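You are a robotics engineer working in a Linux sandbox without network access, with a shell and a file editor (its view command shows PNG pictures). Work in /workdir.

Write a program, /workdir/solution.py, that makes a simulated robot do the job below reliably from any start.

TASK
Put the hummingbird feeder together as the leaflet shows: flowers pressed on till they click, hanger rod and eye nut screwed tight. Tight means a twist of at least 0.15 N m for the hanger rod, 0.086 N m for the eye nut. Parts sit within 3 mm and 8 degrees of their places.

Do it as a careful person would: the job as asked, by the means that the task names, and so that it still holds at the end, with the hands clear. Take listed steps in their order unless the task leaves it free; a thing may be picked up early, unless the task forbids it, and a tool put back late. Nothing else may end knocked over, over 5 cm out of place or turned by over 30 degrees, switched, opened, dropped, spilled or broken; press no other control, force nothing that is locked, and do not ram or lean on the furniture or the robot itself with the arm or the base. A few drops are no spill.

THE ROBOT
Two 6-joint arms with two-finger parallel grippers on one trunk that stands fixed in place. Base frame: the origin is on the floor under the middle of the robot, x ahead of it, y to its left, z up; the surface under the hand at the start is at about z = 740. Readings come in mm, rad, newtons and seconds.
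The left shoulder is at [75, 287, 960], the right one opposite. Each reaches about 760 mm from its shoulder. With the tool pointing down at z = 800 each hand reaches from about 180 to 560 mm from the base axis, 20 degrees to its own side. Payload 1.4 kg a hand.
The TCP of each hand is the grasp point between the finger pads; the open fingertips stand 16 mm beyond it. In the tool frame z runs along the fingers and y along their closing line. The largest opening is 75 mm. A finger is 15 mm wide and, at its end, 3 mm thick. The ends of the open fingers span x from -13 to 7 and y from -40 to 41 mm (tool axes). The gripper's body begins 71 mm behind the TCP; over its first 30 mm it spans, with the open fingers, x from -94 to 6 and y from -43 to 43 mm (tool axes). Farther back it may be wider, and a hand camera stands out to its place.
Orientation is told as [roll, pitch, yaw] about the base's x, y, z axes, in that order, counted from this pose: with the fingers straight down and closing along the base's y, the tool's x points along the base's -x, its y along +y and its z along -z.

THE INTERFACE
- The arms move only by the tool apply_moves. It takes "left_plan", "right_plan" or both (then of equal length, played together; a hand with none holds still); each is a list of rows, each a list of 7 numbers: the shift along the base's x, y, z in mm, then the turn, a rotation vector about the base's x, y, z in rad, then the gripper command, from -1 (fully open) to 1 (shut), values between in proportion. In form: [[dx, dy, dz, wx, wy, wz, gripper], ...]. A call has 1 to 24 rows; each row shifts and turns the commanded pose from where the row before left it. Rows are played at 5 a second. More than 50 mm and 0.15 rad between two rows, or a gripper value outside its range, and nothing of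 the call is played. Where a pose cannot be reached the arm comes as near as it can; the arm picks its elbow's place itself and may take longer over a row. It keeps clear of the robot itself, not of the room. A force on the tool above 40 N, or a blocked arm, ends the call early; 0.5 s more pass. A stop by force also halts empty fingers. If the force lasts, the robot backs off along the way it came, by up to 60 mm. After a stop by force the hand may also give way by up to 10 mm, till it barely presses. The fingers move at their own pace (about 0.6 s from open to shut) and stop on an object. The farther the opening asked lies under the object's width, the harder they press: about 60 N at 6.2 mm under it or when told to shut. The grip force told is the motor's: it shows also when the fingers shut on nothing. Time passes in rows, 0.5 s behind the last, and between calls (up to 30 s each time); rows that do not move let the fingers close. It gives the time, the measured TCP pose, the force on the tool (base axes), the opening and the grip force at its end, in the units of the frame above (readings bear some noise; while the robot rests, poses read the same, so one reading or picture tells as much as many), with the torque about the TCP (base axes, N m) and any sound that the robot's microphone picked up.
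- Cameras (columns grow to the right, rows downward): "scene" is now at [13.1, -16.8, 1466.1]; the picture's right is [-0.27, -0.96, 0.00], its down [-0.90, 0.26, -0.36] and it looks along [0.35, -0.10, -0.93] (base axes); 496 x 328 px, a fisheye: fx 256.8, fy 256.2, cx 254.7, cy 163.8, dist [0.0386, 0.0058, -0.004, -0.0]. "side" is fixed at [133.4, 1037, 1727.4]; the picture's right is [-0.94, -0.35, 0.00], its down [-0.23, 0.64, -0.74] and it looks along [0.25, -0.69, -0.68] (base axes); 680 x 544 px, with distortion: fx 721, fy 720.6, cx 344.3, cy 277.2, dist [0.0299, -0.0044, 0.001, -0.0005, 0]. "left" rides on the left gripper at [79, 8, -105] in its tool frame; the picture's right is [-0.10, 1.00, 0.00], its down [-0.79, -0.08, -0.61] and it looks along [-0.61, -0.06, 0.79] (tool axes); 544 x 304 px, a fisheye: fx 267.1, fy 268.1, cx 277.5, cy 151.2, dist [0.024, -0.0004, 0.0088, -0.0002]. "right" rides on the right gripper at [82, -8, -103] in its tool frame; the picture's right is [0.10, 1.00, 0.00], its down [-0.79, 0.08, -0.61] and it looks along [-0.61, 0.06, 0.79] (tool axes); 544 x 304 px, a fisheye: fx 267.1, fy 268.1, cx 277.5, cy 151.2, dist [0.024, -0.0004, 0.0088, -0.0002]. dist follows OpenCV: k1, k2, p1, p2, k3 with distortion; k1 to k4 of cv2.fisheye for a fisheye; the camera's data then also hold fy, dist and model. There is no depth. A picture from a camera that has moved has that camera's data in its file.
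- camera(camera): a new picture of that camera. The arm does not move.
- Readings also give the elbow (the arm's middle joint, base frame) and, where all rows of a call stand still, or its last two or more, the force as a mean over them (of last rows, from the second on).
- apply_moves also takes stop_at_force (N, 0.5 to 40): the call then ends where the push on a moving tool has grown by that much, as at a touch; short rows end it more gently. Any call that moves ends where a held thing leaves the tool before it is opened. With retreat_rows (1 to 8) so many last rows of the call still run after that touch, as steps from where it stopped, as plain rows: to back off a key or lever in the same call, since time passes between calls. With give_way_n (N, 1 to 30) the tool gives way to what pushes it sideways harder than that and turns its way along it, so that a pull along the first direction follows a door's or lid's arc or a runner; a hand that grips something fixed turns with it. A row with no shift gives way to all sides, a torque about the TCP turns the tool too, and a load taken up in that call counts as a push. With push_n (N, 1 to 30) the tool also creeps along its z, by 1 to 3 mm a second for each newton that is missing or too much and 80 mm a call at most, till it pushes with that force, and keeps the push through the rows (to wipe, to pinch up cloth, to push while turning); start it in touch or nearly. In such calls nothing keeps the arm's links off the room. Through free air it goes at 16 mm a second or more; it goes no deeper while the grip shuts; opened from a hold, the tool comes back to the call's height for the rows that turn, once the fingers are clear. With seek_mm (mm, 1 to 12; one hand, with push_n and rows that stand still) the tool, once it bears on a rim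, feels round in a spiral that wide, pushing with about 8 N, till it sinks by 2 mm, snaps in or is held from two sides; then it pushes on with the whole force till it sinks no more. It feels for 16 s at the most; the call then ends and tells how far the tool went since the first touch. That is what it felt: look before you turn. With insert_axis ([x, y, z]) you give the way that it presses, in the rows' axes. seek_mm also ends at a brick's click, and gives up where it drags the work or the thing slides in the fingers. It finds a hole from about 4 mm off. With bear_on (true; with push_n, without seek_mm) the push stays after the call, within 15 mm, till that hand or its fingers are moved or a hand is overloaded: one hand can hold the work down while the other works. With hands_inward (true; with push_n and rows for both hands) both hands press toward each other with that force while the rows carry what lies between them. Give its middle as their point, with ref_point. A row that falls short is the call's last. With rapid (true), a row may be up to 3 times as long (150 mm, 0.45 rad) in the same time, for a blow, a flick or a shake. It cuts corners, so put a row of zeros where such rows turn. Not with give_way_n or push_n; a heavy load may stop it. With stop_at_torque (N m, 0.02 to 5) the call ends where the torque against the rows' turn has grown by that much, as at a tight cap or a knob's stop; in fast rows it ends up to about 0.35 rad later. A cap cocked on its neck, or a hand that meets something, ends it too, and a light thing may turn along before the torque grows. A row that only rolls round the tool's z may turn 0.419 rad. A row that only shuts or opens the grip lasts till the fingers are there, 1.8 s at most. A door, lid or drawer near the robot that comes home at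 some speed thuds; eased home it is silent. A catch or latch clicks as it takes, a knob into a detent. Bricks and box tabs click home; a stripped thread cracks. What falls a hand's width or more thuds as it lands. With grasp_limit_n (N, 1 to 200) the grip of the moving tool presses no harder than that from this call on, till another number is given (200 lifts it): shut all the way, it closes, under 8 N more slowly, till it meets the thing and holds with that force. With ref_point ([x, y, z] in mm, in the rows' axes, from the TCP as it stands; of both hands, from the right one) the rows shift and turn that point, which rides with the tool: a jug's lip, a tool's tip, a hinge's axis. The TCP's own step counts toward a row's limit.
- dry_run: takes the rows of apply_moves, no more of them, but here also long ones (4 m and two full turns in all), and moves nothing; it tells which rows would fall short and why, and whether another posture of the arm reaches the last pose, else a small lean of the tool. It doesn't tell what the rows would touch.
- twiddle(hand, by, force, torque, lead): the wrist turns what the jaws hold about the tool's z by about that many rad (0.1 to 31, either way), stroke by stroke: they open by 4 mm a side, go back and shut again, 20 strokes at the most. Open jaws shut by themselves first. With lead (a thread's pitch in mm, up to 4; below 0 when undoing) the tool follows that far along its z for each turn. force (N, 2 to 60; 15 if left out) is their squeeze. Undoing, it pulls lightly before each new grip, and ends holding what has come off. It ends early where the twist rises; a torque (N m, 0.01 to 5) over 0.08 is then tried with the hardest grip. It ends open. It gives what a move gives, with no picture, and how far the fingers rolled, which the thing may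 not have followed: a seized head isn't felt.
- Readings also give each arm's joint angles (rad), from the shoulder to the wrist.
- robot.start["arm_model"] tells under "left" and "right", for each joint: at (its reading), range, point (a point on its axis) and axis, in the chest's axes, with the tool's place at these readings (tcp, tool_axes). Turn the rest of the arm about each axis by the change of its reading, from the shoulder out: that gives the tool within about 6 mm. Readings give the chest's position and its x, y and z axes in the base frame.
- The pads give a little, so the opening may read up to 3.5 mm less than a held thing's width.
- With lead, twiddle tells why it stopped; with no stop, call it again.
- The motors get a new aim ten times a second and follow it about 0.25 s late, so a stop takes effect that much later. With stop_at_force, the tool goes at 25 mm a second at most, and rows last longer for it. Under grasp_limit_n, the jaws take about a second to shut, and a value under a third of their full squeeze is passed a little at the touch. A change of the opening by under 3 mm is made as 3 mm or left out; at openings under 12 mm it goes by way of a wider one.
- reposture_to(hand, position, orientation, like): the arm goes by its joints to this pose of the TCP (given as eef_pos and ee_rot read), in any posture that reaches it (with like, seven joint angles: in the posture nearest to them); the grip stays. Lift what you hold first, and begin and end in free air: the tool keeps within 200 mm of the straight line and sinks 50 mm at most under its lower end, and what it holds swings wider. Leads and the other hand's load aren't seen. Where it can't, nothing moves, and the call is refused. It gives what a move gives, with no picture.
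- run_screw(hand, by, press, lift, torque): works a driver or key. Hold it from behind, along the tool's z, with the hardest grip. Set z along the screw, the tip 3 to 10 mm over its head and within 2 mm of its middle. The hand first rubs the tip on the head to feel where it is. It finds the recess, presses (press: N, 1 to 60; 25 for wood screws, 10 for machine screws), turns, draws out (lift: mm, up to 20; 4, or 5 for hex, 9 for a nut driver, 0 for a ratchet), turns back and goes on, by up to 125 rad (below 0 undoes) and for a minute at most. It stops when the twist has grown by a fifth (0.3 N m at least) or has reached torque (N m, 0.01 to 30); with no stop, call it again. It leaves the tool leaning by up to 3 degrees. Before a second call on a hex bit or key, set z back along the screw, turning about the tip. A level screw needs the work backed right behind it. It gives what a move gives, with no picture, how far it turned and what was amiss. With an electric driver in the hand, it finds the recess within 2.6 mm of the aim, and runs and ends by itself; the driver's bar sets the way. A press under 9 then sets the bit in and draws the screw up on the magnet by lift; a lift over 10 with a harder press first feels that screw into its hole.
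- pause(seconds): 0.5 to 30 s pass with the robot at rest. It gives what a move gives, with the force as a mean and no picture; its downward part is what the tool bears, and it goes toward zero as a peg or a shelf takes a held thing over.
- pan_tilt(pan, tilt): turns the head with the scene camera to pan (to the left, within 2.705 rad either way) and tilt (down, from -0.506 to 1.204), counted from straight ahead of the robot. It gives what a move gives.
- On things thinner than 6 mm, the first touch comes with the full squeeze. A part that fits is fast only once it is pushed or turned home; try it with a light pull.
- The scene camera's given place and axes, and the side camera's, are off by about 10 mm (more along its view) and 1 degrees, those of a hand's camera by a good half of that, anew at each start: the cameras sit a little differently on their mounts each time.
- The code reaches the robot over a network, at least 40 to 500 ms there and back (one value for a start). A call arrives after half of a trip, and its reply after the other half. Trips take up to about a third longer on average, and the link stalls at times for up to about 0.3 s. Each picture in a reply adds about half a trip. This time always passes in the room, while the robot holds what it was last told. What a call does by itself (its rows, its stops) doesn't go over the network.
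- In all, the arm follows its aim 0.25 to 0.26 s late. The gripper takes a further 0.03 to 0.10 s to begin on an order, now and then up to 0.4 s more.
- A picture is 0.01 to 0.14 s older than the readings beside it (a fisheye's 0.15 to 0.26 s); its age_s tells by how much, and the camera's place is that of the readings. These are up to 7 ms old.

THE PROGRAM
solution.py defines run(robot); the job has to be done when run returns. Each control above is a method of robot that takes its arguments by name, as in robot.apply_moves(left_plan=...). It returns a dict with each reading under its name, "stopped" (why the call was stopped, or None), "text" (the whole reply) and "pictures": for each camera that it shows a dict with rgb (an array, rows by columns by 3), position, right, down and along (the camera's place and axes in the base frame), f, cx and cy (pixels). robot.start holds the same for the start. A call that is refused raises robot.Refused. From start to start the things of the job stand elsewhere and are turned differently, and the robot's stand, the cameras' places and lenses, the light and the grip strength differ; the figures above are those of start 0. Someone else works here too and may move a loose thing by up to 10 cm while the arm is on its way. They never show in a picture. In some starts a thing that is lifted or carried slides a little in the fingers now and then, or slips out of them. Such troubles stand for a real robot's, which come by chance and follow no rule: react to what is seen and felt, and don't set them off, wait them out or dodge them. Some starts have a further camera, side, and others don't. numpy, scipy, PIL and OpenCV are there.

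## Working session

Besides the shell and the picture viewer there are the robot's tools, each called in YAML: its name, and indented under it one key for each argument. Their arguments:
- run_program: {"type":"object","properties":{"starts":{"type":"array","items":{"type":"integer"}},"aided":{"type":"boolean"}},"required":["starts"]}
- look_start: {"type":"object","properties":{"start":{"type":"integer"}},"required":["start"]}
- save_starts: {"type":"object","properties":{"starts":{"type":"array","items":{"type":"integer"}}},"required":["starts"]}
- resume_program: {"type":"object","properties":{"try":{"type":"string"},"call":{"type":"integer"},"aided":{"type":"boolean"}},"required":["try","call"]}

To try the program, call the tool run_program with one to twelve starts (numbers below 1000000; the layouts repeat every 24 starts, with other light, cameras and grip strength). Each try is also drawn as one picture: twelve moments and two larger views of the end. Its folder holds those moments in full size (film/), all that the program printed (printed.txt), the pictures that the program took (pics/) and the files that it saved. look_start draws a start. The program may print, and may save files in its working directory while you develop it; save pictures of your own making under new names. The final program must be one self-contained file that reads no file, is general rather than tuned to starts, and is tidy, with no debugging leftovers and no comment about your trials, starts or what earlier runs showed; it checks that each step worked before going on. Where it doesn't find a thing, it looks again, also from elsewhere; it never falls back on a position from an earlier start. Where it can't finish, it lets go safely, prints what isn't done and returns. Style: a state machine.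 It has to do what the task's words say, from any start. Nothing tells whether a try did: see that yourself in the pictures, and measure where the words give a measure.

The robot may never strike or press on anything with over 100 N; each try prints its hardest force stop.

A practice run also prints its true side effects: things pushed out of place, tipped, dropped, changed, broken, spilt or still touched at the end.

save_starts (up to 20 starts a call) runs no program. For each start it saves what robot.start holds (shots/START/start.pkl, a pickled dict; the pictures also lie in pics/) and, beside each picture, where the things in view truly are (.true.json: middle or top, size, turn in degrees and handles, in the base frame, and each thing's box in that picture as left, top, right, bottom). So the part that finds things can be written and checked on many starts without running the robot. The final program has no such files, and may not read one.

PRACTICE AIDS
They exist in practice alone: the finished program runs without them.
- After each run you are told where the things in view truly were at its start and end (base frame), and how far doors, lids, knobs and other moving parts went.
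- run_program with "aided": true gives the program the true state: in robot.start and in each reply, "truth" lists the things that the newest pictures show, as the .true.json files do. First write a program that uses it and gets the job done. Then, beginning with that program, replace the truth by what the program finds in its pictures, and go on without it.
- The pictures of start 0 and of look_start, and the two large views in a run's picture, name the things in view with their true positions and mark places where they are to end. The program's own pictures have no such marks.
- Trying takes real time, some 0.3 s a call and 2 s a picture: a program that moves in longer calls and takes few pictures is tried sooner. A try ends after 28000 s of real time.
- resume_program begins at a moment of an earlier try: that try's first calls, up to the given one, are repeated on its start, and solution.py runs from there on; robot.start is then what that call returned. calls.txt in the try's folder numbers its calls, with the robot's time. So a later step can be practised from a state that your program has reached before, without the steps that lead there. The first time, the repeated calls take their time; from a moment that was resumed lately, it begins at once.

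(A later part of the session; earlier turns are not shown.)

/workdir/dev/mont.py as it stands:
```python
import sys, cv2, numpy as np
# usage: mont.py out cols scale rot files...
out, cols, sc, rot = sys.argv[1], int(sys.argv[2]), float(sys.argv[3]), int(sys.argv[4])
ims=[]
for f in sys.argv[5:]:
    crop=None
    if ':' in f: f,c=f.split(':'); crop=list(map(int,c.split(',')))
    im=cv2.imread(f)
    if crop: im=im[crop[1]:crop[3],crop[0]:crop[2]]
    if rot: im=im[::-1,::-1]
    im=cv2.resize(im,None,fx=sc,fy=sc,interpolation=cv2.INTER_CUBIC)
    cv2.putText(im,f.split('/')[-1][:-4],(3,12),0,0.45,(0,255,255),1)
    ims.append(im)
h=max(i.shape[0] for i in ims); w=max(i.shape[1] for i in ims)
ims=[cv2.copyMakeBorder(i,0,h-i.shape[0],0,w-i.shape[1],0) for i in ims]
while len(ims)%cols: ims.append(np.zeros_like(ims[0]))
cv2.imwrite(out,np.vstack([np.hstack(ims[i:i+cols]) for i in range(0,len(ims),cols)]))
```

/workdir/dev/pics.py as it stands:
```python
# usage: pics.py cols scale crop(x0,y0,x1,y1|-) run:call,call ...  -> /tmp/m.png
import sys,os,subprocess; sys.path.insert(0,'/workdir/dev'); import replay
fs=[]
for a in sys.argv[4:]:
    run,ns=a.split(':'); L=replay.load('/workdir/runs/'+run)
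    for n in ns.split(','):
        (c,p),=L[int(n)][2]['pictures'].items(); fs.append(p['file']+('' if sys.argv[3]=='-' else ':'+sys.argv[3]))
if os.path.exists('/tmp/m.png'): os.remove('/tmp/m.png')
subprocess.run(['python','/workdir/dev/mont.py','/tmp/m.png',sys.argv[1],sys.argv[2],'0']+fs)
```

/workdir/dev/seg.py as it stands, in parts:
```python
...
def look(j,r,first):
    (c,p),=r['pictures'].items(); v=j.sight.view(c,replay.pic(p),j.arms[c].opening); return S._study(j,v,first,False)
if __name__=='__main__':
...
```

```bash
cd /workdir; sed -n 330,620p src/p9_job.py; cat dev/ck.py dev/trace.py
```

```text
        self.release(wide=True)
        self.tie(np.interp(thread.turned, [0, thread.length], [step.loose, step.seat]), 2)
        if thread.strokes > thread.length and not thread.tight():
            raise Trouble(f"the {self.body.kind.name} does not get tight")
        return self.leave if thread.tight() else self.regrip

    def regrip(self):
        """Takes hold anew of a part that is on its pin but not yet fast."""
        step, body, hold, sides = self.step, self.body, HOLDS[self.body.kind][0], self.fitters()
        arm = self.arm if self.arm and self.arm.side in sides else self.use(sides[0])
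        opening = self.wide_opening()
        headings = AROUND if hold.closing is None else azimuth(body.T[:3, :3] @ hold.closing) + np.array([-PI, PI]) / 2
        R = self.planner.fitting_turn(step, arm.side, pose(DOWN, hold.in_tool), [act(body.T, hold.point)], opening,
                                      self.world.built(), headings)
        if R is None:
            raise Trouble(f"no hand can get at the {body.kind.name}")
        self.grasp = grasp = Grasp(arm.side, body.kind, hold, R, body.T, opening)
        if norm(grasp.tool(body.T)[:3, 3] - arm.tool()[:3, 3]) < 15:
            arm.refresh()
            back = wrap(azimuth(R[:, 0]) - azimuth(arm.tool()[:, 0]) - PI + 0.5) + PI - 0.5
            arm.swivel(grasp.tool(body.T), body.T[:3, 3], -back, 0)
        else:
            arm.span = opening
            self.go_to(grasp.hover(body.T))
            self.sighted(body, *step.guides)
            self.approach(body, *step.guides)
            arm.glide(grasp.tool(body.T), pace=0.15, free=False)
        self.look(body, *step.guides)
        arm.settle(grasp.tool(body.T), hold.in_tool, np.diag([1, 1, 2, 0.02, 0.02, 0.06]), tries=3)
        self.close_on(body)
        return self.screw if step.thread else self.press

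    def leave(self):
        """Lets go of a part that is home and checks that it sits at its height."""
        step, body = self.step, self.body
        if body.hand:
            self.release()
        self.withdraw(body, *step.guides)
        if self.over_support()[2] > step.seat + 3.5:
            raise Trouble(f"the {body.kind.name} sits too high")
        self.tie(step.seat, 0.3)
        step.done = True
        self.planner.failed, self.planner.shunned = [], []
        if body.kind is FLOWER:
            step.support.take_on(body, step.offset + step.seat * UP)
        if all(other.done for other in self.steps if other.body.kind is FLOWER):
            for other in self.world.built():
                other.turn_matters, other.turn_known, other.extras = False, False, []
        return self.choose

    def recover(self):
        """Brings the hand back to an empty, raised state after any trouble."""
        step, arm, body = self.step, self.arm, self.world.held()
        if self.planner is None:
            return self.survey
        if arm is None:
            return self.choose
        if self.grasp:
            self.planner.failed.append(self.grasp)
        if step.thread:
            step.thread.twists.clear()
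        arm.push(arm.q, np.zeros(3))
        if body and arm.opening < self.grasp.hold.width - 4.5:
            self.release()
            body.lost, body.sure = not body.fitted, body.fitted
        elif body and not body.fitted:
            self.raise_by(max(10, 0 if self.rest is not None else step.clear - self.over_support()[2]))
            self.rest = body.rest
            return self.set_down
        elif body:
            self.release(wide=True)
        elif self.grasp and arm.span < self.grasp.opening:
            if arm.opening < 1:
                self.body.lost, self.body.sure, self.body.fitted = self.body.fitted, False, False
            arm.set_fingers(self.grasp.opening)
        if arm.tool()[2, 3] < TABLE_Z + 230:
            self.raise_by(45)
        self.look(any_rest=True)
        return self.choose

    def let_go(self):
        """Lowers a part that can be brought nowhere till it bears on something, and leaves it there."""
        arm, body = self.arm, self.world.held()
        self.world.detach(body)
        count = min(24, int((act(body.T, body.kind.cloud())[:, 2].min() - TABLE_Z) / 15) + 2)
        self.rig.call("apply_moves", **{arm.side + "_plan": [[0, 0, -15, 0, 0, 0, 1]] * count}, stop_at_force=10)
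        arm.sync(arm.q, exact=False)
        arm.set_fingers(self.grasp.opening)
        self.raise_by(90)
        return self.finish

    def finish(self):
        """Takes the hands clear."""
        self.use(None)

    # ------------------------------------------------------------ helpers

    def prepare(self, rests):
        """Plans a grasp for fitting the part (None) or for setting it down in a rest; later ones mean more handling."""
        least = np.inf
        for detour, rest in enumerate(rests):
            grasp = self.planner.grasp(self.body, self.fitters() if rest is None else SIDES, rest)
            if grasp and grasp.risk + self.step.tries * DETOUR * detour < least:
                self.grasp, self.rest, least = grasp, rest, grasp.risk
        tow = self.planner.tow(self.body) if least > RISKY and self.body.sure else None
        if tow:
            self.grasp, self.draws = tow
            return self.tow
        if self.grasp and (self.body.sure or self.grasp.R[2, 2] < -0.85):
            return self.pick
        if not self.body.sure:
            return self.inspect
        self.body.sure = False
        raise Trouble(f"no hand can get at the {self.body.kind.name}")

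    def fitters(self):
        """The arms that have room to work at the place of the part in hand, or else the one that has the most."""
        step = next(step for step in self.steps if step.body is self.body)
        hold, site, room = HOLDS[step.body.kind][0], self.dish.T[:2, 3] if self.dish.fitted else self.planner.site, {}
        height = step.level + (step.entry if step.thread else step.clear) + hold.point[2] + hold.in_tool[2]
        for side in SIDES:
            out = unit(site - arm_base(side)[:2])
            R = turns(rot_z, [azimuth(out)] if step.thread else AROUND) @ DOWN
            room[side] = slack(self.planner.joints(side, stacked(R, [*(site + out * norm(step.offset)), height]))).max()
        return [side for side in SIDES if room[side] > min(0.1, max(room.values()) - 0.04)]

    def take_nearest_flower(self):
        """The flowers are alike, so the handiest one is taken for the next peg."""
        waiting = [step for step in self.steps if step.body.kind is FLOWER and not step.body.fitted]
        site = self.dish.T[:2, 3]
        nearest = min(waiting, key=lambda step: np.inf if step.body.lost else norm(step.body.T[:2, 3] - site))
        self.step.body, nearest.body = nearest.body, self.step.body
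        self.body = self.step.body

    def over_support(self):
        return self.world.pose(self.body)[:3, 3] - self.step.place(0)

    def upright(self, R, height, offset=(0, 0)):
        """The tool's pose, turned about like R, that holds the part upright at this height over its place."""
        held = self.body.T
        R = turn_onto(R @ held[:3, 2], UP) @ R
        return pose(R, self.step.place(height) + [*offset, 0] - R @ held[:3, 3])

    def approach(self, body, *guides):
        """Brings the open hand near its hold in stages, looking after each and making good a miss before going on."""
        arm, grasp, out = self.arm, self.grasp, way_out(self.grasp.R)
        arm.glide(grasp.hover(body.T))
        for _ in range(5):
            off = arm.tool()[:3, 3] - grasp.tool(body.T)[:3, 3]
            aligned = norm(off - (off @ out) * out) < 4.5
            if aligned and off @ out < 30:
                break
            arm.glide(shifted(grasp.tool(body.T), max(22, off @ out - 38 * aligned) * out))
            self.sighted(body, *guides)

    def feel_for_pin(self, R, spread):
        """Taps the held part down where its pin most likely is, given the misses so far; returns whether it went on."""
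        step, distances = self.step, np.linalg.norm(MISSES, axis=1)
        belief = np.exp(-0.5 * (distances / spread) ** 2) + 0.03 * np.exp(-0.5 * (distances / 2.5) ** 2)
        catches = 0.9 / (1 + np.exp((np.linalg.norm(MISSES[:, None] - MISSES, axis=-1) - step.capture) / 0.2))
        for attempt in range(8):
            self.arm.glide(self.upright(R, step.entry + 5.5), pace=0.11, free=attempt == 0)
            self.look(self.body, *step.guides)
            if self.tap(R, MISSES[np.argmax(catches @ belief)]):
                return True
            belief *= 1 - catches[np.argmin(np.linalg.norm(MISSES - self.over_support()[:2], axis=1))]
            self.look(self.body, *step.guides)
        return False

    def tap(self, R, offset):
        """Lowers the held part at this offset from its pin, easing it where it catches; returns whether it went on."""
        step, arm, origin = self.step, self.arm, self.body.T[:3, 3]
        way = arm.dip_way(origin)[0]
        tolerance = np.diag([0.35 * step.capture] * 2 + [1, 0.015, 0.015, 0.15])
        tolerance[:3, 2] = 1.6 * way
        arm.settle(shifted(self.upright(R, step.entry, offset), -3.8 * way), origin, tolerance, tries=8)
        arm.dip(origin, self.over_support()[2] - step.entry + 7)
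        if self.over_support()[2] > step.entry - 2.2:
            return False
        for aside in (self.over_support(), *circle(2, 4)):
            arm.glide(self.upright(R, step.loose - 2, aside[:2]), pace=0.1, force=-2 * UP)
            height = self.over_support()[2]
            self.body.fitted = height < step.loose + max(2.8, 0.3 * (step.entry - step.loose))
            if self.body.fitted or height > step.entry - 12:
                break
            arm.glide(self.upright(R, height + 5), pace=0.1, free=False)
        return self.body.fitted

    def tie(self, height, doubt):
        """Takes in that the fitted part stands upright on its pin at this height."""
        world, step = self.world, self.step
        play = (0.1, 0.002) if step.thread else (1.2 if step.body.kind is RING else 0.15, 0.01)
        world.blur(world.doubt([step.body], [1, 1, 8, 0.05, 0.05, 0], act(step.body.T, self.grasp.hold.point)))
        T, H = world.relative(world.body_frame(step.support), world.body_frame(step.body))
        error = np.r_[step.offset + height * UP - T[:3, 3], np.cross(T[:3, 2], UP)[:2]]
        world.require(H[:5], error, np.array([play[0], play[0], doubt, play[1], play[1]]))

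    def close_on(self, body):
        """Shuts the fingers, which draw the part to their middle."""
        world, arm, hold = self.world, self.arm, self.grasp.hold
        arm.set_fingers(0, HARDEST if body.fitted and self.step.thread else SQUEEZE)
        if not hold.width - 4.5 < arm.opening < min(self.grasp.opening - 6, hold.width + 8):
            raise Trouble(f"the fingers have not closed on the {body.kind.name}")
        world.attach(body, arm.side)
        self.search = iter(SEARCH)
        point = act(body.T, hold.point)
        if not body.fitted:
            world.blur(world.doubt([body], [0.4, 2, 0.3, 0.02, 0.1 if hold.low else 0.015, 0.06], point))
        world.require(world.rows(body.slot, lever(point - body.T[:3, 3]))[1:2], -point[1:2],
                      1.0 if body.fitted else 0.5 if body.kind in (FLOWER, NUT) else 0.15)

    def wide_opening(self):
        """An opening in which the fingers can turn round the part."""
        return 11 + (32.4 if self.body.kind is NUT else HOLDS[self.body.kind][0].width + 3)

    def release(self, wide=False):
        body = self.world.held()
        self.world.detach(body)
        self.arm.set_fingers(self.wide_opening() if wide else self.grasp.opening)

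    def withdraw(self, body, *others):
        """Draws the open hand off a part and looks at it."""
        self.arm.glide(self.grasp.hover(body.T, self.arm.tool()), pace=0.18)
        self.world.blur(self.world.doubt([body], [0.5, 0.5, 1, 0.01, 0.01, 0]) * body.fitted)
        self.look(body, *others)

    def use(self, side):
        """Parks the other arm and returns this one."""
        if self.arm is not None and self.arm.side != side:
            self.go(stance(self.arm.side, *PARKED))
        self.arm = self.arms.get(side)
        return self.arm

    def go(self, q):
        arm, load = self.arm, self.world.held()
        if load is None:
            arm.refresh()
        path = self.room.route(arm.side, np.clip(q, Q_LOW, Q_HIGH), max(arm.opening, arm.span), load)
        arm.follow(path, pace=0.5 if load else 0.8)

    def go_to(self, tool):
        self.go(self.arm.chain.reach(tool))

    def raise_by(self, height):
        """Lifts the hand straight up, pulling harder where friction and load hold it back."""
        goal = shifted(self.arm.tool(), height * UP)
        for pull in (0, 1.5, 3, 5):
            self.arm.glide(goal, pace=0.15, force=pull * UP)
            if self.arm.tool()[2, 3] > goal[2, 3] - 9:
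                break

    def look(self, *first, any_rest=False):
        return self.study(self.rig.picture(self.arm.side), first, any_rest)

    def look_closely(self, body, any_rest=False):
        arm = self.use(nearer_side(body))
        tool, arm.span = self.planner.viewpoint(arm.side, body), FULL_OPENING
        if tool is not None:
            self.go_to(tool)
            self.look(body, any_rest=any_rest)
        if not body.sure:
            self.sight.give_up(body)
            self.planner.shunned.append((arm.tool() @ arm.chain.mount())[:3, 3])

    def look_from_head(self, pan, tilt, any_rest=False):
        self.rig.call("pan_tilt", pan=pan, tilt=tilt)
        view = self.rig.picture("scene")
        self.study(view, (), any_rest)
        return view

    def study(self, view, first, any_rest):
        seen = self.sight.track(view, first)
        return seen + self.sight.search(view, [body for body in self.world.bodies if body.lost], any_rest)

    def sighted(self, body, *guides):
        """Takes a picture that has to show one at least of the guides, and the part unless it is merely hidden."""
        seen = self.look(body, *guides)
        if guides and not any(guide in seen for guide in guides):
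            self.astray = True
            raise Trouble("the feeder is not to be seen where it should be")
        if body not in seen and (body.hand or body.lost or not body.sure):
            raise Trouble(f"the {body.kind.name} is not to be seen where it should be")


def run(robot):
    Job(robot).run()
import sys,pickle; sys.path.insert(0,'/workdir/dev'); import build
open('/tmp/sol.py','w').write(build.source()+open('/workdir/dev/trace.py').read()); sys.path.insert(0,'/tmp'); import sol as S
import numpy as np
class Fake:
    log=[0]; Refused=RuntimeError
def load(run,n):
    name,b=pickle.load(open(f'/workdir/runs/{run}/ck/{n}.pkl','rb')); j=S.Pk.loads(b); S.D['job']=j; j.rig.robot=Fake(); return j
_load=load
def load(run,n):
    j=_load(run,n)
    if hasattr(j.room,'block'): j.world.block=j.room.block@S.pose(S.rot_z(0.095),[-30,0,0])
    for b in j.world.bodies: b.__dict__.setdefault('extras',[]); b.__dict__.setdefault('tumbled',False)
    j.__dict__.setdefault('search',iter(S.SEARCH)); j.planner and j.planner.__dict__.setdefault('shunned',[])
    return j


# DEV-ONLY tracing
import pickle, time, traceback, os, functools
np.set_printoptions(precision=1,suppress=True,linewidth=200)
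LIMIT=[1150,4200]
class Watchdog(Exception): pass
class Logged:
    def __init__(s, robot):
        s.t0 = time.time()
        s._r = robot; s.start = robot.start; s.Refused = robot.Refused; s.log = [('start', {}, s.slim(robot.start))]
    def slim(s, r):
        r = dict(r); r['pictures'] = {k: {a: b for a, b in p.items() if a != 'rgb'} for k, p in r.get('pictures', {}).items()}
        return r
    def __getattr__(s, n):
        if n.startswith('_'): raise AttributeError(n)
        f = getattr(s._r, n)
        def g(**kw):
            if len(s.log) > LIMIT[0] or time.time() - s.t0 > LIMIT[1]: raise Watchdog(f'watchdog after {len(s.log)} calls')
            r = f(**kw); s.log.append((n, kw, s.slim(r)))
            snd=[l for l in r['text'].split('\n') if n=='apply_moves' and not l.startswith(('left_','right_','chest','head ','t:','left joints','right joints','stop'))]
            if snd or r.get('stopped'): tr('   !!',snd,r.get('stopped'))
            return r
        return g
D={'job':None,'out':[],'base':0}
def ncall(): return len(D['job'].rig.robot.log)-1+D['base']
def tr(*a):
    D['out'].append(f"{ncall():4d} "+' '.join(str(x) for x in a))
def short(b): return b.kind.name.split()[-1][:4]+(str(D['job'].world.bodies.index(b)-2) if b.kind is FLOWER else '')
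def rel():
    j=D['job']; b=j.world.held()
    b=b or (j.step.body if j.step.body.fitted else None)
    if b is None or b is not j.step.body or j.step.support is None or (j.rest is not None and not b.fitted): return ''
    T=j.world.pose(b); p=T[:3,3]-j.step.place(0)
    return f"rel {p[0]:.2f} {p[1]:.2f} h {p[2]:.2f} tilt {T[0,2]*1e3:.0f} {T[1,2]*1e3:.0f}" if norm(p[:2])<30 else ''
def wrapm(cls,name,after):
    old=getattr(cls,name)
    @functools.wraps(old)
    def f(self,*a,**k):
        r=old(self,*a,**k); after(self,r,*a,**k); return r
    setattr(cls,name,f)
FITS=[]
wrapm(Sight,'fit',lambda s,r,view,cam,body,T,C: FITS.append((body,r)))
_study=Job.study
def study(self,view,first,any_rest):
    FITS.clear(); t=time.time(); r=_study(self,view,first,any_rest); d={}
    for b,f in FITS:
        if f.count and b in first: d.setdefault(b,[]).append(f)
    b=self.world.held()
    tr('  look',view.name,f'{time.time()-t:.1f}s',' '.join(f"{short(b)}:{v[0].score:.2f}/{v[0].count}/{v[0].surprise:.1f}"+('' if b in r else 'X') for b,v in d.items()),f'+{len(r)}',
       'lost '+','.join(short(b) for b in self.world.bodies if b.lost) if any(b.lost for b in self.world.bodies) else '',
       f"inhand {b.T[:3,3]} {b.T[:3,2]*1e3}" if b else '',rel())
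    return r
Job.study=study
def fz(a): return a.rig.reading.get(a.side+'_mean force',a.rig.reading[a.side+'_force'])
wrapm(Arm,'dip',lambda s,r,*a: tr('  dip',rel(),fz(s)))
wrapm(Arm,'settle',lambda s,r,goal,point,*a,**k: tr('  settled',difference(goal@pose(t=point),s.tool()@pose(t=point))*[1,1,1,1e3,1e3,1e3],rel()))
wrapm(Arm,'glide',lambda s,r,T,**k: tr('  glide',difference(T,s.tool())[:3],rel(),fz(s)) if k.get('force') is not None or k.get('free')==False else 0)
wrapm(Arm,'set_fingers',lambda s,r,*a: tr('  fingers',s.span,s.opening,s.rig.reading[s.side+'_gripper_force'],rel()))
wrapm(Arm,'push',lambda s,r,q,f: tr('  push %.0f'%norm(f),rel(),fz(s)) if norm(f) else 0)
TW=[]
wrapm(Arm,'swivel',lambda s,r,*a,**k: TW.append('%.2f(%.0f)'%(s.twist(),fz(s)[2])) if 'force' in k else 0)
wrapm(Job,'screw',lambda s,r: (tr('  twists',' '.join(TW),'turned %.1f'%s.step.thread.turned,rel()),TW.clear()))
wrapm(Planner,'choose_site',lambda s,r,*a: tr('  site',s.site))
wrapm(Planner,'berth',lambda s,r,*a: tr('  berth',r[0],r[1][:,2]*10))
def state(name):
    old=getattr(Job,name)
    def f(self):
        g=self.grasp
        D['state']=name
        if name not in ('choose','make_room','screw') and not (name=='regrip' and self.step.thread and self.step.thread.turned>4): tr(name.upper(),short(self.body) if self.body else '',f"t={self.rig.reading['t']:.0f}",*((g.side,'rest',self.rest,'hold',g.hold.point,f'lean {math.acos(-g.R[2,2]):.2f} cant {g.R[2,1]:.2f} cost {g.cost:.1f}') if name in('pick','tow') else ()),self.draws if name=='tow' else '')
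        if name in ('choose','press','fit','regrip','set_down','recover','leave'):
            r=self.rig.robot; n=ncall(); self.rig.robot=None; rd=self.rig.reading; self.rig.reading=r.slim(rd)
            os.makedirs('ck',exist_ok=True); pickle.dump((name,Pk.dumps(self)),open(f'ck/{n}.pkl','wb')); self.rig.robot=r
        try: return old(self)
        except Exception as e: tr('TROUBLE',repr(e)); raise
    f.__name__=name; setattr(Job,name,f)
class Pk:
    """pickles with this module's classes and constants by name"""
    @staticmethod
    def table():
        G=globals(); t={k:v for k,v in G.items() if isinstance(v,(type,Kind)) and (isinstance(v,Kind) or v.__module__==Job.__module__)}
        t.update({f'hold {k.name} {i}':h for k,hs in HOLDS.items() for i,h in enumerate(hs)}); return t
    @staticmethod
    def dumps(o):
        import io,copyreg; ids={id(v):k for k,v in Pk.table().items()}; f=io.BytesIO()
        class P(pickle.Pickler):
            def persistent_id(s,x): return ids.get(id(x))
        P(f,2).dump(o); return f.getvalue()
    @staticmethod
    def loads(b):
        import io; t=Pk.table()
        class U(pickle.Unpickler):
            def persistent_load(s,k): return t.get(k)
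        return U(io.BytesIO(b)).load()
for _n in ('survey','choose','find','pick','set_down','fit','press','screw','recover','inspect','make_room','find_feeder','regrip','leave','finish','tow'):
    if hasattr(Job,_n): state(_n)
RESUME=None
def run(robot):
    robot=Logged(robot); t0=time.time()
    try:
        if RESUME:
            name,b=pickle.load(open(RESUME[0],'rb')); job=D['job']=Pk.loads(b); job.rig.robot=robot; D['base']=int(RESUME[0].split('/')[-1][:-4])
            if hasattr(job.room,'block'): job.world.block=job.room.block@pose(rot_z(0.095),[-30,0,0]); del job.room.block
            job.survey=getattr(job,RESUME[1] or name)
        else: job=D['job']=Job(robot)
        job.run()
        if job.world.block is not None: robot.pan_tilt(pan=azimuth(job.world.block[:3,3]),tilt=0.85); robot.camera(camera='scene')
    except Exception: tr(traceback.format_exc()); print(traceback.format_exc()[-500:])
    finally:
        tr('END t=%.0f'%D['job'].rig.reading['t'],' '.join(f'{short(b)}:{D["job"].world.pose(b)[:3,3]}' for b in D['job'].world.known() if b.kind is not FLOWER))
        pickle.dump(robot.log,open('log.pkl','wb')); open('trace.txt','w').write('\n'.join(D['out'])+'\n'); print(f'real {time.time()-t0:.0f}s cpu {time.process_time():.0f}s')
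```

```bash
cd /workdir; cat dev/replay.py; ls /tmp/seg | sed 's/-.*//' | sort | uniq -c; ls /tmp/seg | cut -d- -f2 | sort | uniq -c | awk '{printf "%s:%s ", $2,$1}'; cat src/p3_parts.py | sed -n 95,152p; grep -n "def lever" -A8 src/p1_geometry.py; grep -n "def both" -A5 src/p1_geometry.py; grep -n "def nudged" -A5 src/p1_geometry.py
```

```text
import pickle,cv2,numpy as np,glob
def load(d):
    L=pickle.load(open(d+'/log.pkl','rb')); files={c:sorted(glob.glob(f'{d}/pics/*_{c}.png'),key=lambda f:int(f.split('/')[-1].split('_')[0])) for c in('left','right','scene','side')}
    for i,(n,k,r) in enumerate(L):
        for c,p in r.get('pictures',{}).items():
            if files[c]: p['file']=files[c].pop(0)
    return L
def pic(p):
    return dict(p,rgb=cv2.imread(p['file'])[:,:,::-1].copy())
     53 cove
    257 flow
     47 guar
     46 moat
     46 nut
     53 ring
     48 rod
032_start11:11 032_start114:3 032_start123:11 032_start158:11 032_start164:11 032_start189:11 032_start22:11 032_start33:11 032_start73:11 032_start82:11 032_start88:11 032_start91:11 033_start240:11 033_start242:11 033_start244:11 033_start245:11 033_start246:11 033_start247:11 033_start248:11 033_start252:11 033_start253:11 033_start255:11 033_start257:11 033_start263:11 034_start265:11 034_start267:7 034_start273:11 034_start274:11 034_start275:11 034_start278:11 034_start280:11 034_start282:11 034_start283:11 034_start284:11 034_start285:11 034_start286:11 036_start10:10 036_start12:6 036_start16:11 036_start18:11 036_start21:6 036_start4:9 037_start0:11 037_start10:11 037_start12:11 037_start19:11 037_start21:11 037_start4:11 038_start267:11 038_start294:11 038_start295:8 038_start297:12 038_start298:5 
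class Hold:
    """A way to grasp a part: a point of it lies at a place (x, z) on the pads, with the fingers so far apart.

    The grade is the most exacting use that it is good for. Without a closing direction the fingers may close any way
    across the part's axis; slant is how far they may be askew for shifting the part. A hold at the pads' corners lies
    so near the table that it is taken with the fingers resting there.
    """

    def __init__(self, grade, point, pad, width, closing=None, slant=0.0):
        self.grade, self.point, self.in_tool = grade, np.array(point, float), np.array([pad[0], 0.0, pad[1]])
        self.width, self.closing, self.slant, self.low = width, closing, slant, pad == PAD_CORNER


HOLDS = {
    DISH: [Hold(FITTING, 62 * UP, PAD_MIDDLE, 8)],
    RING: [Hold(FITTING, 92.35 * way + 15.4 * UP, (0.7, 7), 7.3, way) for way in circle(1, 16)[1::2]],
    COVER: [Hold(FITTING, 16 * UP, (1, 10), 23.8), Hold(TURNING, 20 * UP, PAD_END, 23.8)],
    FLOWER: [Hold(FITTING, 17.5 * UP, (0.6, 6), 26), Hold(TURNING, 17.5 * UP, PAD_END, 26),
             Hold(TURNING, 4 * UP, PAD_END, 15.7)],
    ROD: [Hold(FITTING, 50.7 * UP, PAD_MIDDLE, 19.7), Hold(TURNING, 72 * UP, PAD_MIDDLE, 5.8),
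          Hold(TURNING, 80 * UP, PAD_END, 5.8, slant=0.3), Hold(TURNING, 14 * UP, (1, 9), 26, slant=0.2)],
    GUARD: [Hold(FITTING, 27 * UP, (1, 10), 23.8), Hold(TURNING, 30 * UP, PAD_END, 23.8)],
    MOAT: [Hold(FITTING, 20 * UP, (0.3, 3), 45.6), Hold(TURNING, 19 * UP, PAD_END, 45.6),
           Hold(TURNING, 9 * UP, PAD_END, 44.6)],
    NUT: [Hold(FITTING, 36 * UP, PAD_MIDDLE, 5.6, (0, 1, 0)), Hold(TURNING, 33 * UP, PAD_CORNER, 32.4, (1, 0, 0)),
          Hold(TURNING, 7 * UP, (1, 10), 20, (1, 0, 0), 0.3),
          *(Hold(SHIFTING, 33 * UP, PAD_CORNER, 32.4, rot_y(angle)[:, 0]) for angle in (-0.4, 0.4)),
          Hold(SHIFTING, (0, -2, 24), PAD_CORNER, 50, UP, 0.1)]}


class Body:
    """One part. Its pose is told in the tool's frame while a hand holds it, else in the base frame."""

    def __init__(self, kind, slot):
        self.kind, self.slot = kind, slot
        self.T = None
        self.hand = None
        self.rest = int(kind is NUT)
        self.lost = True
        self.sure = False
        self.tumbled = False
        self.turn_known = False
        self.turn_matters = bool(kind.period)
        self.fitted = False
        self.buried = False
        self.socketed = kind is ROD
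        self.extras = []

    def shape(self, detailed=True):
        own = self.kind.full + self.extras if detailed and self.turn_known else self.kind.plain
        return own + ROD_SOCKET * self.socketed

    def take_on(self, other, place):
        """Adds the shape of a part that stands fast and upright at this place on it."""
        T = pose(rot_z(azimuth(self.T[:3, :3].T @ other.T[:3, 0])), place)
        self.extras += [Lathe(lathe.profile, lathe.colour, M, lathe.flush) for lathe, M in placed(other.shape(), T)]
        other.buried = True
104:def lever(offset):
105-    """Carries a small step over to a point that lies at this offset."""
106-    M = np.eye(6)
107-    M[:3, 3:] = -skew(offset)
108-    return M
109-
110-
111-def both(R):
112-    """Turns the shift and the turn of a step alike."""
111:def both(R):
112-    """Turns the shift and the turn of a step alike."""
113-    return np.kron(np.eye(2), R)
114-
115-
116-def azimuth(v):
94:def nudged(T, step):
95-    """T shifted by step[:3] and turned by step[3:] about its own origin."""
96-    return pose(rotation(step[3:]) @ T[:3, :3], T[:3, 3] + step[:3])
97-
98-
99-def difference(A, B):
```

```bash
cd /workdir; grep -n "class Fit" -A75 src/p2_vision.py; cat dev/jumps.py
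```

```text
302:class Fit:
303-    """The pose of a thing in a picture, as a step from the expected pose, and the evidence for it."""
304-
305-    def __init__(self, view, trace, T, covariance):
306-        self.step, self.score, self.count, self.surprise = np.zeros(6), 0.0, 0, 0.0
307-        self.line = trace(T)
308-        if self.line.border.sum() < 10:
309-            return
310-        prior = np.linalg.inv(covariance + np.diag([1e-3] * 3 + [1e-8] * 3))
311-        self.step, _, doubt = align(view, self.line, T, covariance)
312-        reaches = [r for r in (7, 5, 3.5) if r < 2 + 2 * doubt] + [2.2, 1.6]
313-        for reach in reaches:
314-            now = nudged(T, self.step)
315-            if reach in (reaches[0], 2.2):
316-                self.line = trace(now)
317-            if self.line.border.sum() < 10:
318-                self.count = self.score = 0
319-                return
320-            self.improve(view, now, prior, reach)
321-        self.surprise = math.sqrt(self.step @ prior @ self.step)
322-
323-    def improve(self, view, now, prior, reach):
324-        line = self.line
325-        uv = view.project(act(now, line.points))
326-        offset, clear = find_edges(view, line, uv, reach)
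327-        weight = clear * line.trust * np.where(line.border, 1, 0.6 * (reach < 3)) / 0.3 ** 2
328-        weight *= min(1, 60 / max(1, (line.trust * (clear > 0)).sum()))
329-        # Three further unknowns take up what all edges share: a swelling and a shift of the picture.
330-        J = np.c_[edge_jacobian(view, line, now), line.border, line.normals]
331-        seen = offset + J[:, :6] @ self.step + 0.15 * line.border
332-        shared = np.diag([0] * 6 + [1 / 0.25 ** 2, 1 / 0.12 ** 2, 1 / 0.12 ** 2])
333-        x = np.r_[self.step, 0, 0, 0]
334-        for _ in range(4):
335-            w = weight / (1 + ((seen - J @ x) / (0.3 * reach)) ** 2)
336-            info, pull = (J.T * w) @ J + shared, J.T @ (w * seen)
337-            x = np.linalg.solve(info + np.pad(prior, (0, 3)), pull)
338-        self.step = x[:6]
339-        gain = info[:6, 6:] @ np.linalg.inv(info[6:, 6:])
340-        self.info, self.pull = info[:6, :6] - gain @ info[6:, :6], pull[:6] - gain @ pull[6:]
341-        self.matched = (clear > 0) * np.exp(-0.5 * ((seen - J @ x) / 0.8) ** 2)
342-        counted = np.where(line.border, 1, 0.3) * np.where(self.matched > 0.3, 1, 1 - 0.8 * sample(view.glare, uv))
343-        self.count, self.score = int(line.border.sum()), float(self.matched @ counted / counted.sum())
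344-
345-
346-# ---------------------------------------------------------------- the fingers as seen by the hand's camera
347-
348-FINGER = np.array([[-61.23, 3.03, -46.73], [-15.27, -0.04, 3.57], [-3.85, 0.1, 16.57], [6.31, 0.18, 16.7],
349-                   [7.34, 2.45, 15.97], [7.55, 7.19, -11.59], [8.4, 19.29, -42.97]])
350-
351-
352-def nominal_mount(side):
353-    along = unit([-0.609, -0.0594 * SIDES[side], 0.791])
354-    down = unit(np.cross(along, [-0.097 * SIDES[side], 0.995, 0]))
355-    return pose(np.array([np.cross(down, along), down, along]).T, [79, 7.6 * SIDES[side], -104.5])
356-
357-
358-def finger_outline(view, T, opening):
359-    """The outline of both fingers, for the tool at pose T in the camera."""
360-    points, normals = [], []
361-    for sign in (-1, 1):
362-        corners = (FINGER + [0, opening / 2, 0]) * [1, sign, 1]
363-        for a, b, count in zip(corners, corners[1:], (24, 5, 3, 2, 12, 14)):
364-            points.append(a + np.outer((np.arange(count) + 0.5) / count, b - a))
365-            run = view.project(act(T, points[-1] + 0.001 * (b - a))) - view.project(act(T, points[-1]))
366-            normals.append(unit(run)[:, ::-1] * [sign, -sign])
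367-    points, normals = np.vstack(points), np.vstack(normals)
368-    return Outline(points, normals, np.full(len(points), BLACK), np.full(len(points), -1), np.ones(len(points)))
369-
370-
371-def hide_hand(view, T, opening):
372-    """Marks the pixels that the fingers and the gripper's body cover."""
373-    corners = np.vstack([FINGER, [[9, 26, -52], [12, 33, -72], [-90, 33, -72], [-90, 3, -72]]])
374-    finger = np.vstack([np.linspace(a, b, 6) for a, b in zip(corners, np.roll(corners, -1, 0))]) + [0, opening / 2, 0]
375-    body = np.vstack([np.linspace([10, -75, -62], [10, 75, -62], 12), np.linspace([10, 75, -110], [10, -75, -110], 12)])
376-    for polygon in (finger, finger * [1, -1, 1], body):
377-        cv2.fillPoly(view.blind, [np.int32(view.project(act(T, polygon)).round())], 1)
import glob,re,sys,numpy as np
H={'dish':62,'cove':16,'flow':17.5,'rod':50.7,'guar':27,'moat':20,'nut':36}; N=0
for f in sorted(glob.glob(f'/workdir/runs/{sys.argv[1]}_*/trace.txt')):
    last=None; drop='left the tool' in open(f).read()
    for l in open(f):
        m=re.match(r' *(\d+) ([A-Z_]+) ?([a-z]*)',l)
        if m:
            st=m.group(2)
            if st in('PICK','REGRIP'): last=None; part=m.group(3); k=0
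        m=re.search(r'inhand \[(.*?)\] \[(.*?)\]',l)
        if m and part in H:
            o,a=(np.array(x.split(),float) for x in m.groups()); p=o+a*H[part]/1e3; k+=1
            if last is not None:
                d=p-last[0]; N+=1; ray=p-[79,0,-105]; ray/=np.linalg.norm(ray); rot=np.cross(last[1],a)[1]/1e3
                if np.linalg.norm(d)>1.3 or abs(rot)>60: print(f.split('/')[-2].replace('_start',':')+'D'*drop,l.split()[0],st[:3],part,f'#{k} ax{a[0]:.0f} d {d[0]:.1f} {d[2]:.1f} al {d@ray:.1f} ac {np.cross(ray,d)[1]:.1f} r {rot:.0f}')
            last=p,a
print(N)
```

```bash
cd /workdir; sed -i 's/return S._study(j,v,first,False)/return S.study(j,v,first,False)/' dev/seg.py; for v in v0 v1 v3; do time python dev/segev.py $v rod-038_start295 nut-038_start297-706; done 2>&1 | grep -v '^$\|user\|sys'
```

```text
719    0   look left 0.0s nut:0.95/55/0.6 +1  inhand [-1.2 -0.1 35. ] [  23.     8.6 -999.7] 
722    0   look left 0.1s guar:0.99/57/1.4 rod:0.37/15/0.7X nut:0.57/50/2.0 moat:0.64/102/0.8 +3  inhand [-5.6 -0.5 36.3] [ 179.    21.5 -983.6] rel 4.47 4.08 h 116.07 tilt -110 -115
725    0   look left 0.1s guar:0.99/66/0.6 nut:0.21/46/2.5X moat:0.36/98/0.5X +1  inhand [-5.6 -0.5 36.3] [ 179.1   21.6 -983.6] rel -0.33 0.83 h 110.25 tilt -1 -5
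728    0   look left 0.1s guar:0.99/66/0.4 nut:0.27/50/2.0X moat:0.36/98/0.7X +1  inhand [-5.6 -0.5 36.3] [ 179.1   21.6 -983.6] rel 0.00 -0.27 h 104.93 tilt 16 -17
730    0   look left 0.1s guar:0.99/66/0.5 nut:0.26/46/1.8 moat:0.36/98/0.3X +2  inhand [-13.1  -1.5  58. ] [ 149.9   50.8 -987.4] rel 2.30 2.07 h 89.53 tilt -5 42
/tmp/seg/nut-038_start297-706.pkl [  8.3   8.3 -18.7 -18.5 -38.6   2. ]
344    0   look left 0.0s rod:0.81/170/0.1 +3  inhand [-1.3 -0.1 49.8] [    7.6     2.5 -1000. ] 
347    0   look left 0.1s rod:0.75/147/0.5 cove:0.93/67/1.6 +3  inhand [-1.6 -0.1 50.2] [  11.6    2.7 -999.9] rel 2.36 5.57 h 84.90 tilt -4 -12
350    0   look left 0.1s rod:0.67/175/2.0 cove:0.95/69/0.6 +3  inhand [-4.  -0.3 55.2] [  18.3    4.5 -999.8] rel 0.82 3.28 h 71.98 tilt -0 -12
/tmp/seg/rod-038_start295-329.pkl [  3.6   1.9  -1.3 -10.6 -11.8   0. ]
real	0m1.152s
719    0   look left 0.0s nut:0.95/54/1.0 +1  inhand [-1.2 -0.1 35. ] [  24.4    9.  -999.7] 
722    0   look left 0.1s guar:0.99/57/1.4 rod:0.40/14/0.7X nut:0.42/49/0.5 moat:0.64/102/0.8 +3  inhand [-4.4 -0.8 36.9] [ 118.1   32.4 -992.5] rel 3.89 2.96 h 115.52 tilt -79 -61
725    0   look left 0.1s guar:0.99/66/0.6 nut:0.26/57/1.5X moat:0.37/97/0.5X +1  inhand [-4.4 -0.8 36.9] [ 118.1   32.4 -992.5] rel -0.96 -0.33 h 109.90 tilt 30 49
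728    0   look left 0.1s guar:0.99/66/0.4 nut:0.30/58/2.3X moat:0.36/98/0.8X +1  inhand [-4.4 -0.8 36.9] [ 118.1   32.4 -992.5] rel -0.59 -1.44 h 104.57 tilt 46 39
730    0   look left 0.1s guar:0.99/66/0.5 nut:0.37/52/2.3X moat:0.36/100/0.3X +1  inhand [-4.4 -0.8 36.9] [ 118.1   32.5 -992.5] rel -0.89 -1.48 h 111.89 tilt 29 55
/tmp/seg/nut-038_start297-706.pkl [  2.6   6.5   3.4  15.2 -54.    3. ]
344    0   look left 0.0s rod:0.81/169/0.2 +3  inhand [-1.2 -0.1 49.8] [    7.3     2.5 -1000. ] 
347    0   look left 0.1s rod:0.76/147/0.4 cove:0.93/67/1.6 +3  inhand [-1.5 -0.1 50. ] [  10.2    2.5 -999.9] rel 2.28 5.46 h 85.08 tilt -3 -11
350    0   look left 0.1s rod:0.73/168/0.5 cove:0.95/69/0.6 +3  inhand [-1.5 -0.2 50.1] [  10.9    3.1 -999.9] rel -0.52 1.21 h 77.07 tilt 5 -6
/tmp/seg/rod-038_start295-329.pkl [  1.1   1.6   3.8  -3.1 -12.    0. ]
real	0m1.257s
719    0   look left 0.0s nut:0.95/54/1.5 +1  inhand [-1.2 -0.1 35. ] [  23.2    8.9 -999.7] 
722    0   look left 0.1s guar:0.99/57/1.4 rod:0.43/13/0.7X nut:0.47/51/0.5X moat:0.65/101/0.8 +2  inhand [-1.2 -0.1 35.1] [  23.3    9.2 -999.7] rel 1.38 0.99 h 117.39 tilt -1 -3
725    0   look left 0.1s guar:0.99/66/0.6 nut:0.36/57/0.5X moat:0.38/98/0.5X +1  inhand [-1.2 -0.1 35.1] [  23.4    9.2 -999.7] rel -3.25 -2.05 h 112.23 tilt 109 106
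728    0   look left 0.1s guar:0.99/66/0.4 nut:0.31/56/0.4X moat:0.36/98/0.8X +1  inhand [-1.2 -0.1 35.1] [  23.4    9.2 -999.7] rel -2.78 -3.28 h 106.92 tilt 122 99
730    0   look left 0.1s guar:0.99/66/0.5 nut:0.30/57/0.5X moat:0.38/98/0.3X +1  inhand [-1.3 -0.1 35.1] [  23.4    9.2 -999.7] rel -3.17 -3.21 h 114.23 tilt 107 113
/tmp/seg/nut-038_start297-706.pkl [ -0.4   6.7   5.6 111.7 -68.2   4. ]
344    0   look left 0.0s rod:0.81/169/0.4 +3  inhand [-1.3 -0.1 49.8] [    7.7     2.5 -1000. ] 
347    0   look left 0.1s rod:0.78/142/0.5 cove:0.93/67/1.6 +3  inhand [-1.3 -0.1 49.8] [    8.2     2.4 -1000. ] rel 2.20 5.34 h 85.24 tilt -2 -10
350    0   look left 0.1s rod:0.71/169/0.6 cove:0.95/69/0.6 +3  inhand [-1.4 -0.1 50. ] [    9.3     2.6 -1000. ] rel -0.61 1.13 h 77.23 tilt 6 -5
/tmp/seg/rod-038_start295-329.pkl [  1.    1.6   4.   -1.4 -12.2   0. ]
real	0m1.176s
```

```bash
cd /workdir; python dev/pics.py 2 1.5 - 038_start297:719,722,725,730; (for v in v0 v1; do python dev/segev.py $v cove guar moat nut ring rod flow; done > /tmp/a.log 2>&1 &) ; pgrep -af seg.py | cut -c1-50
```

```text
(no output)
```

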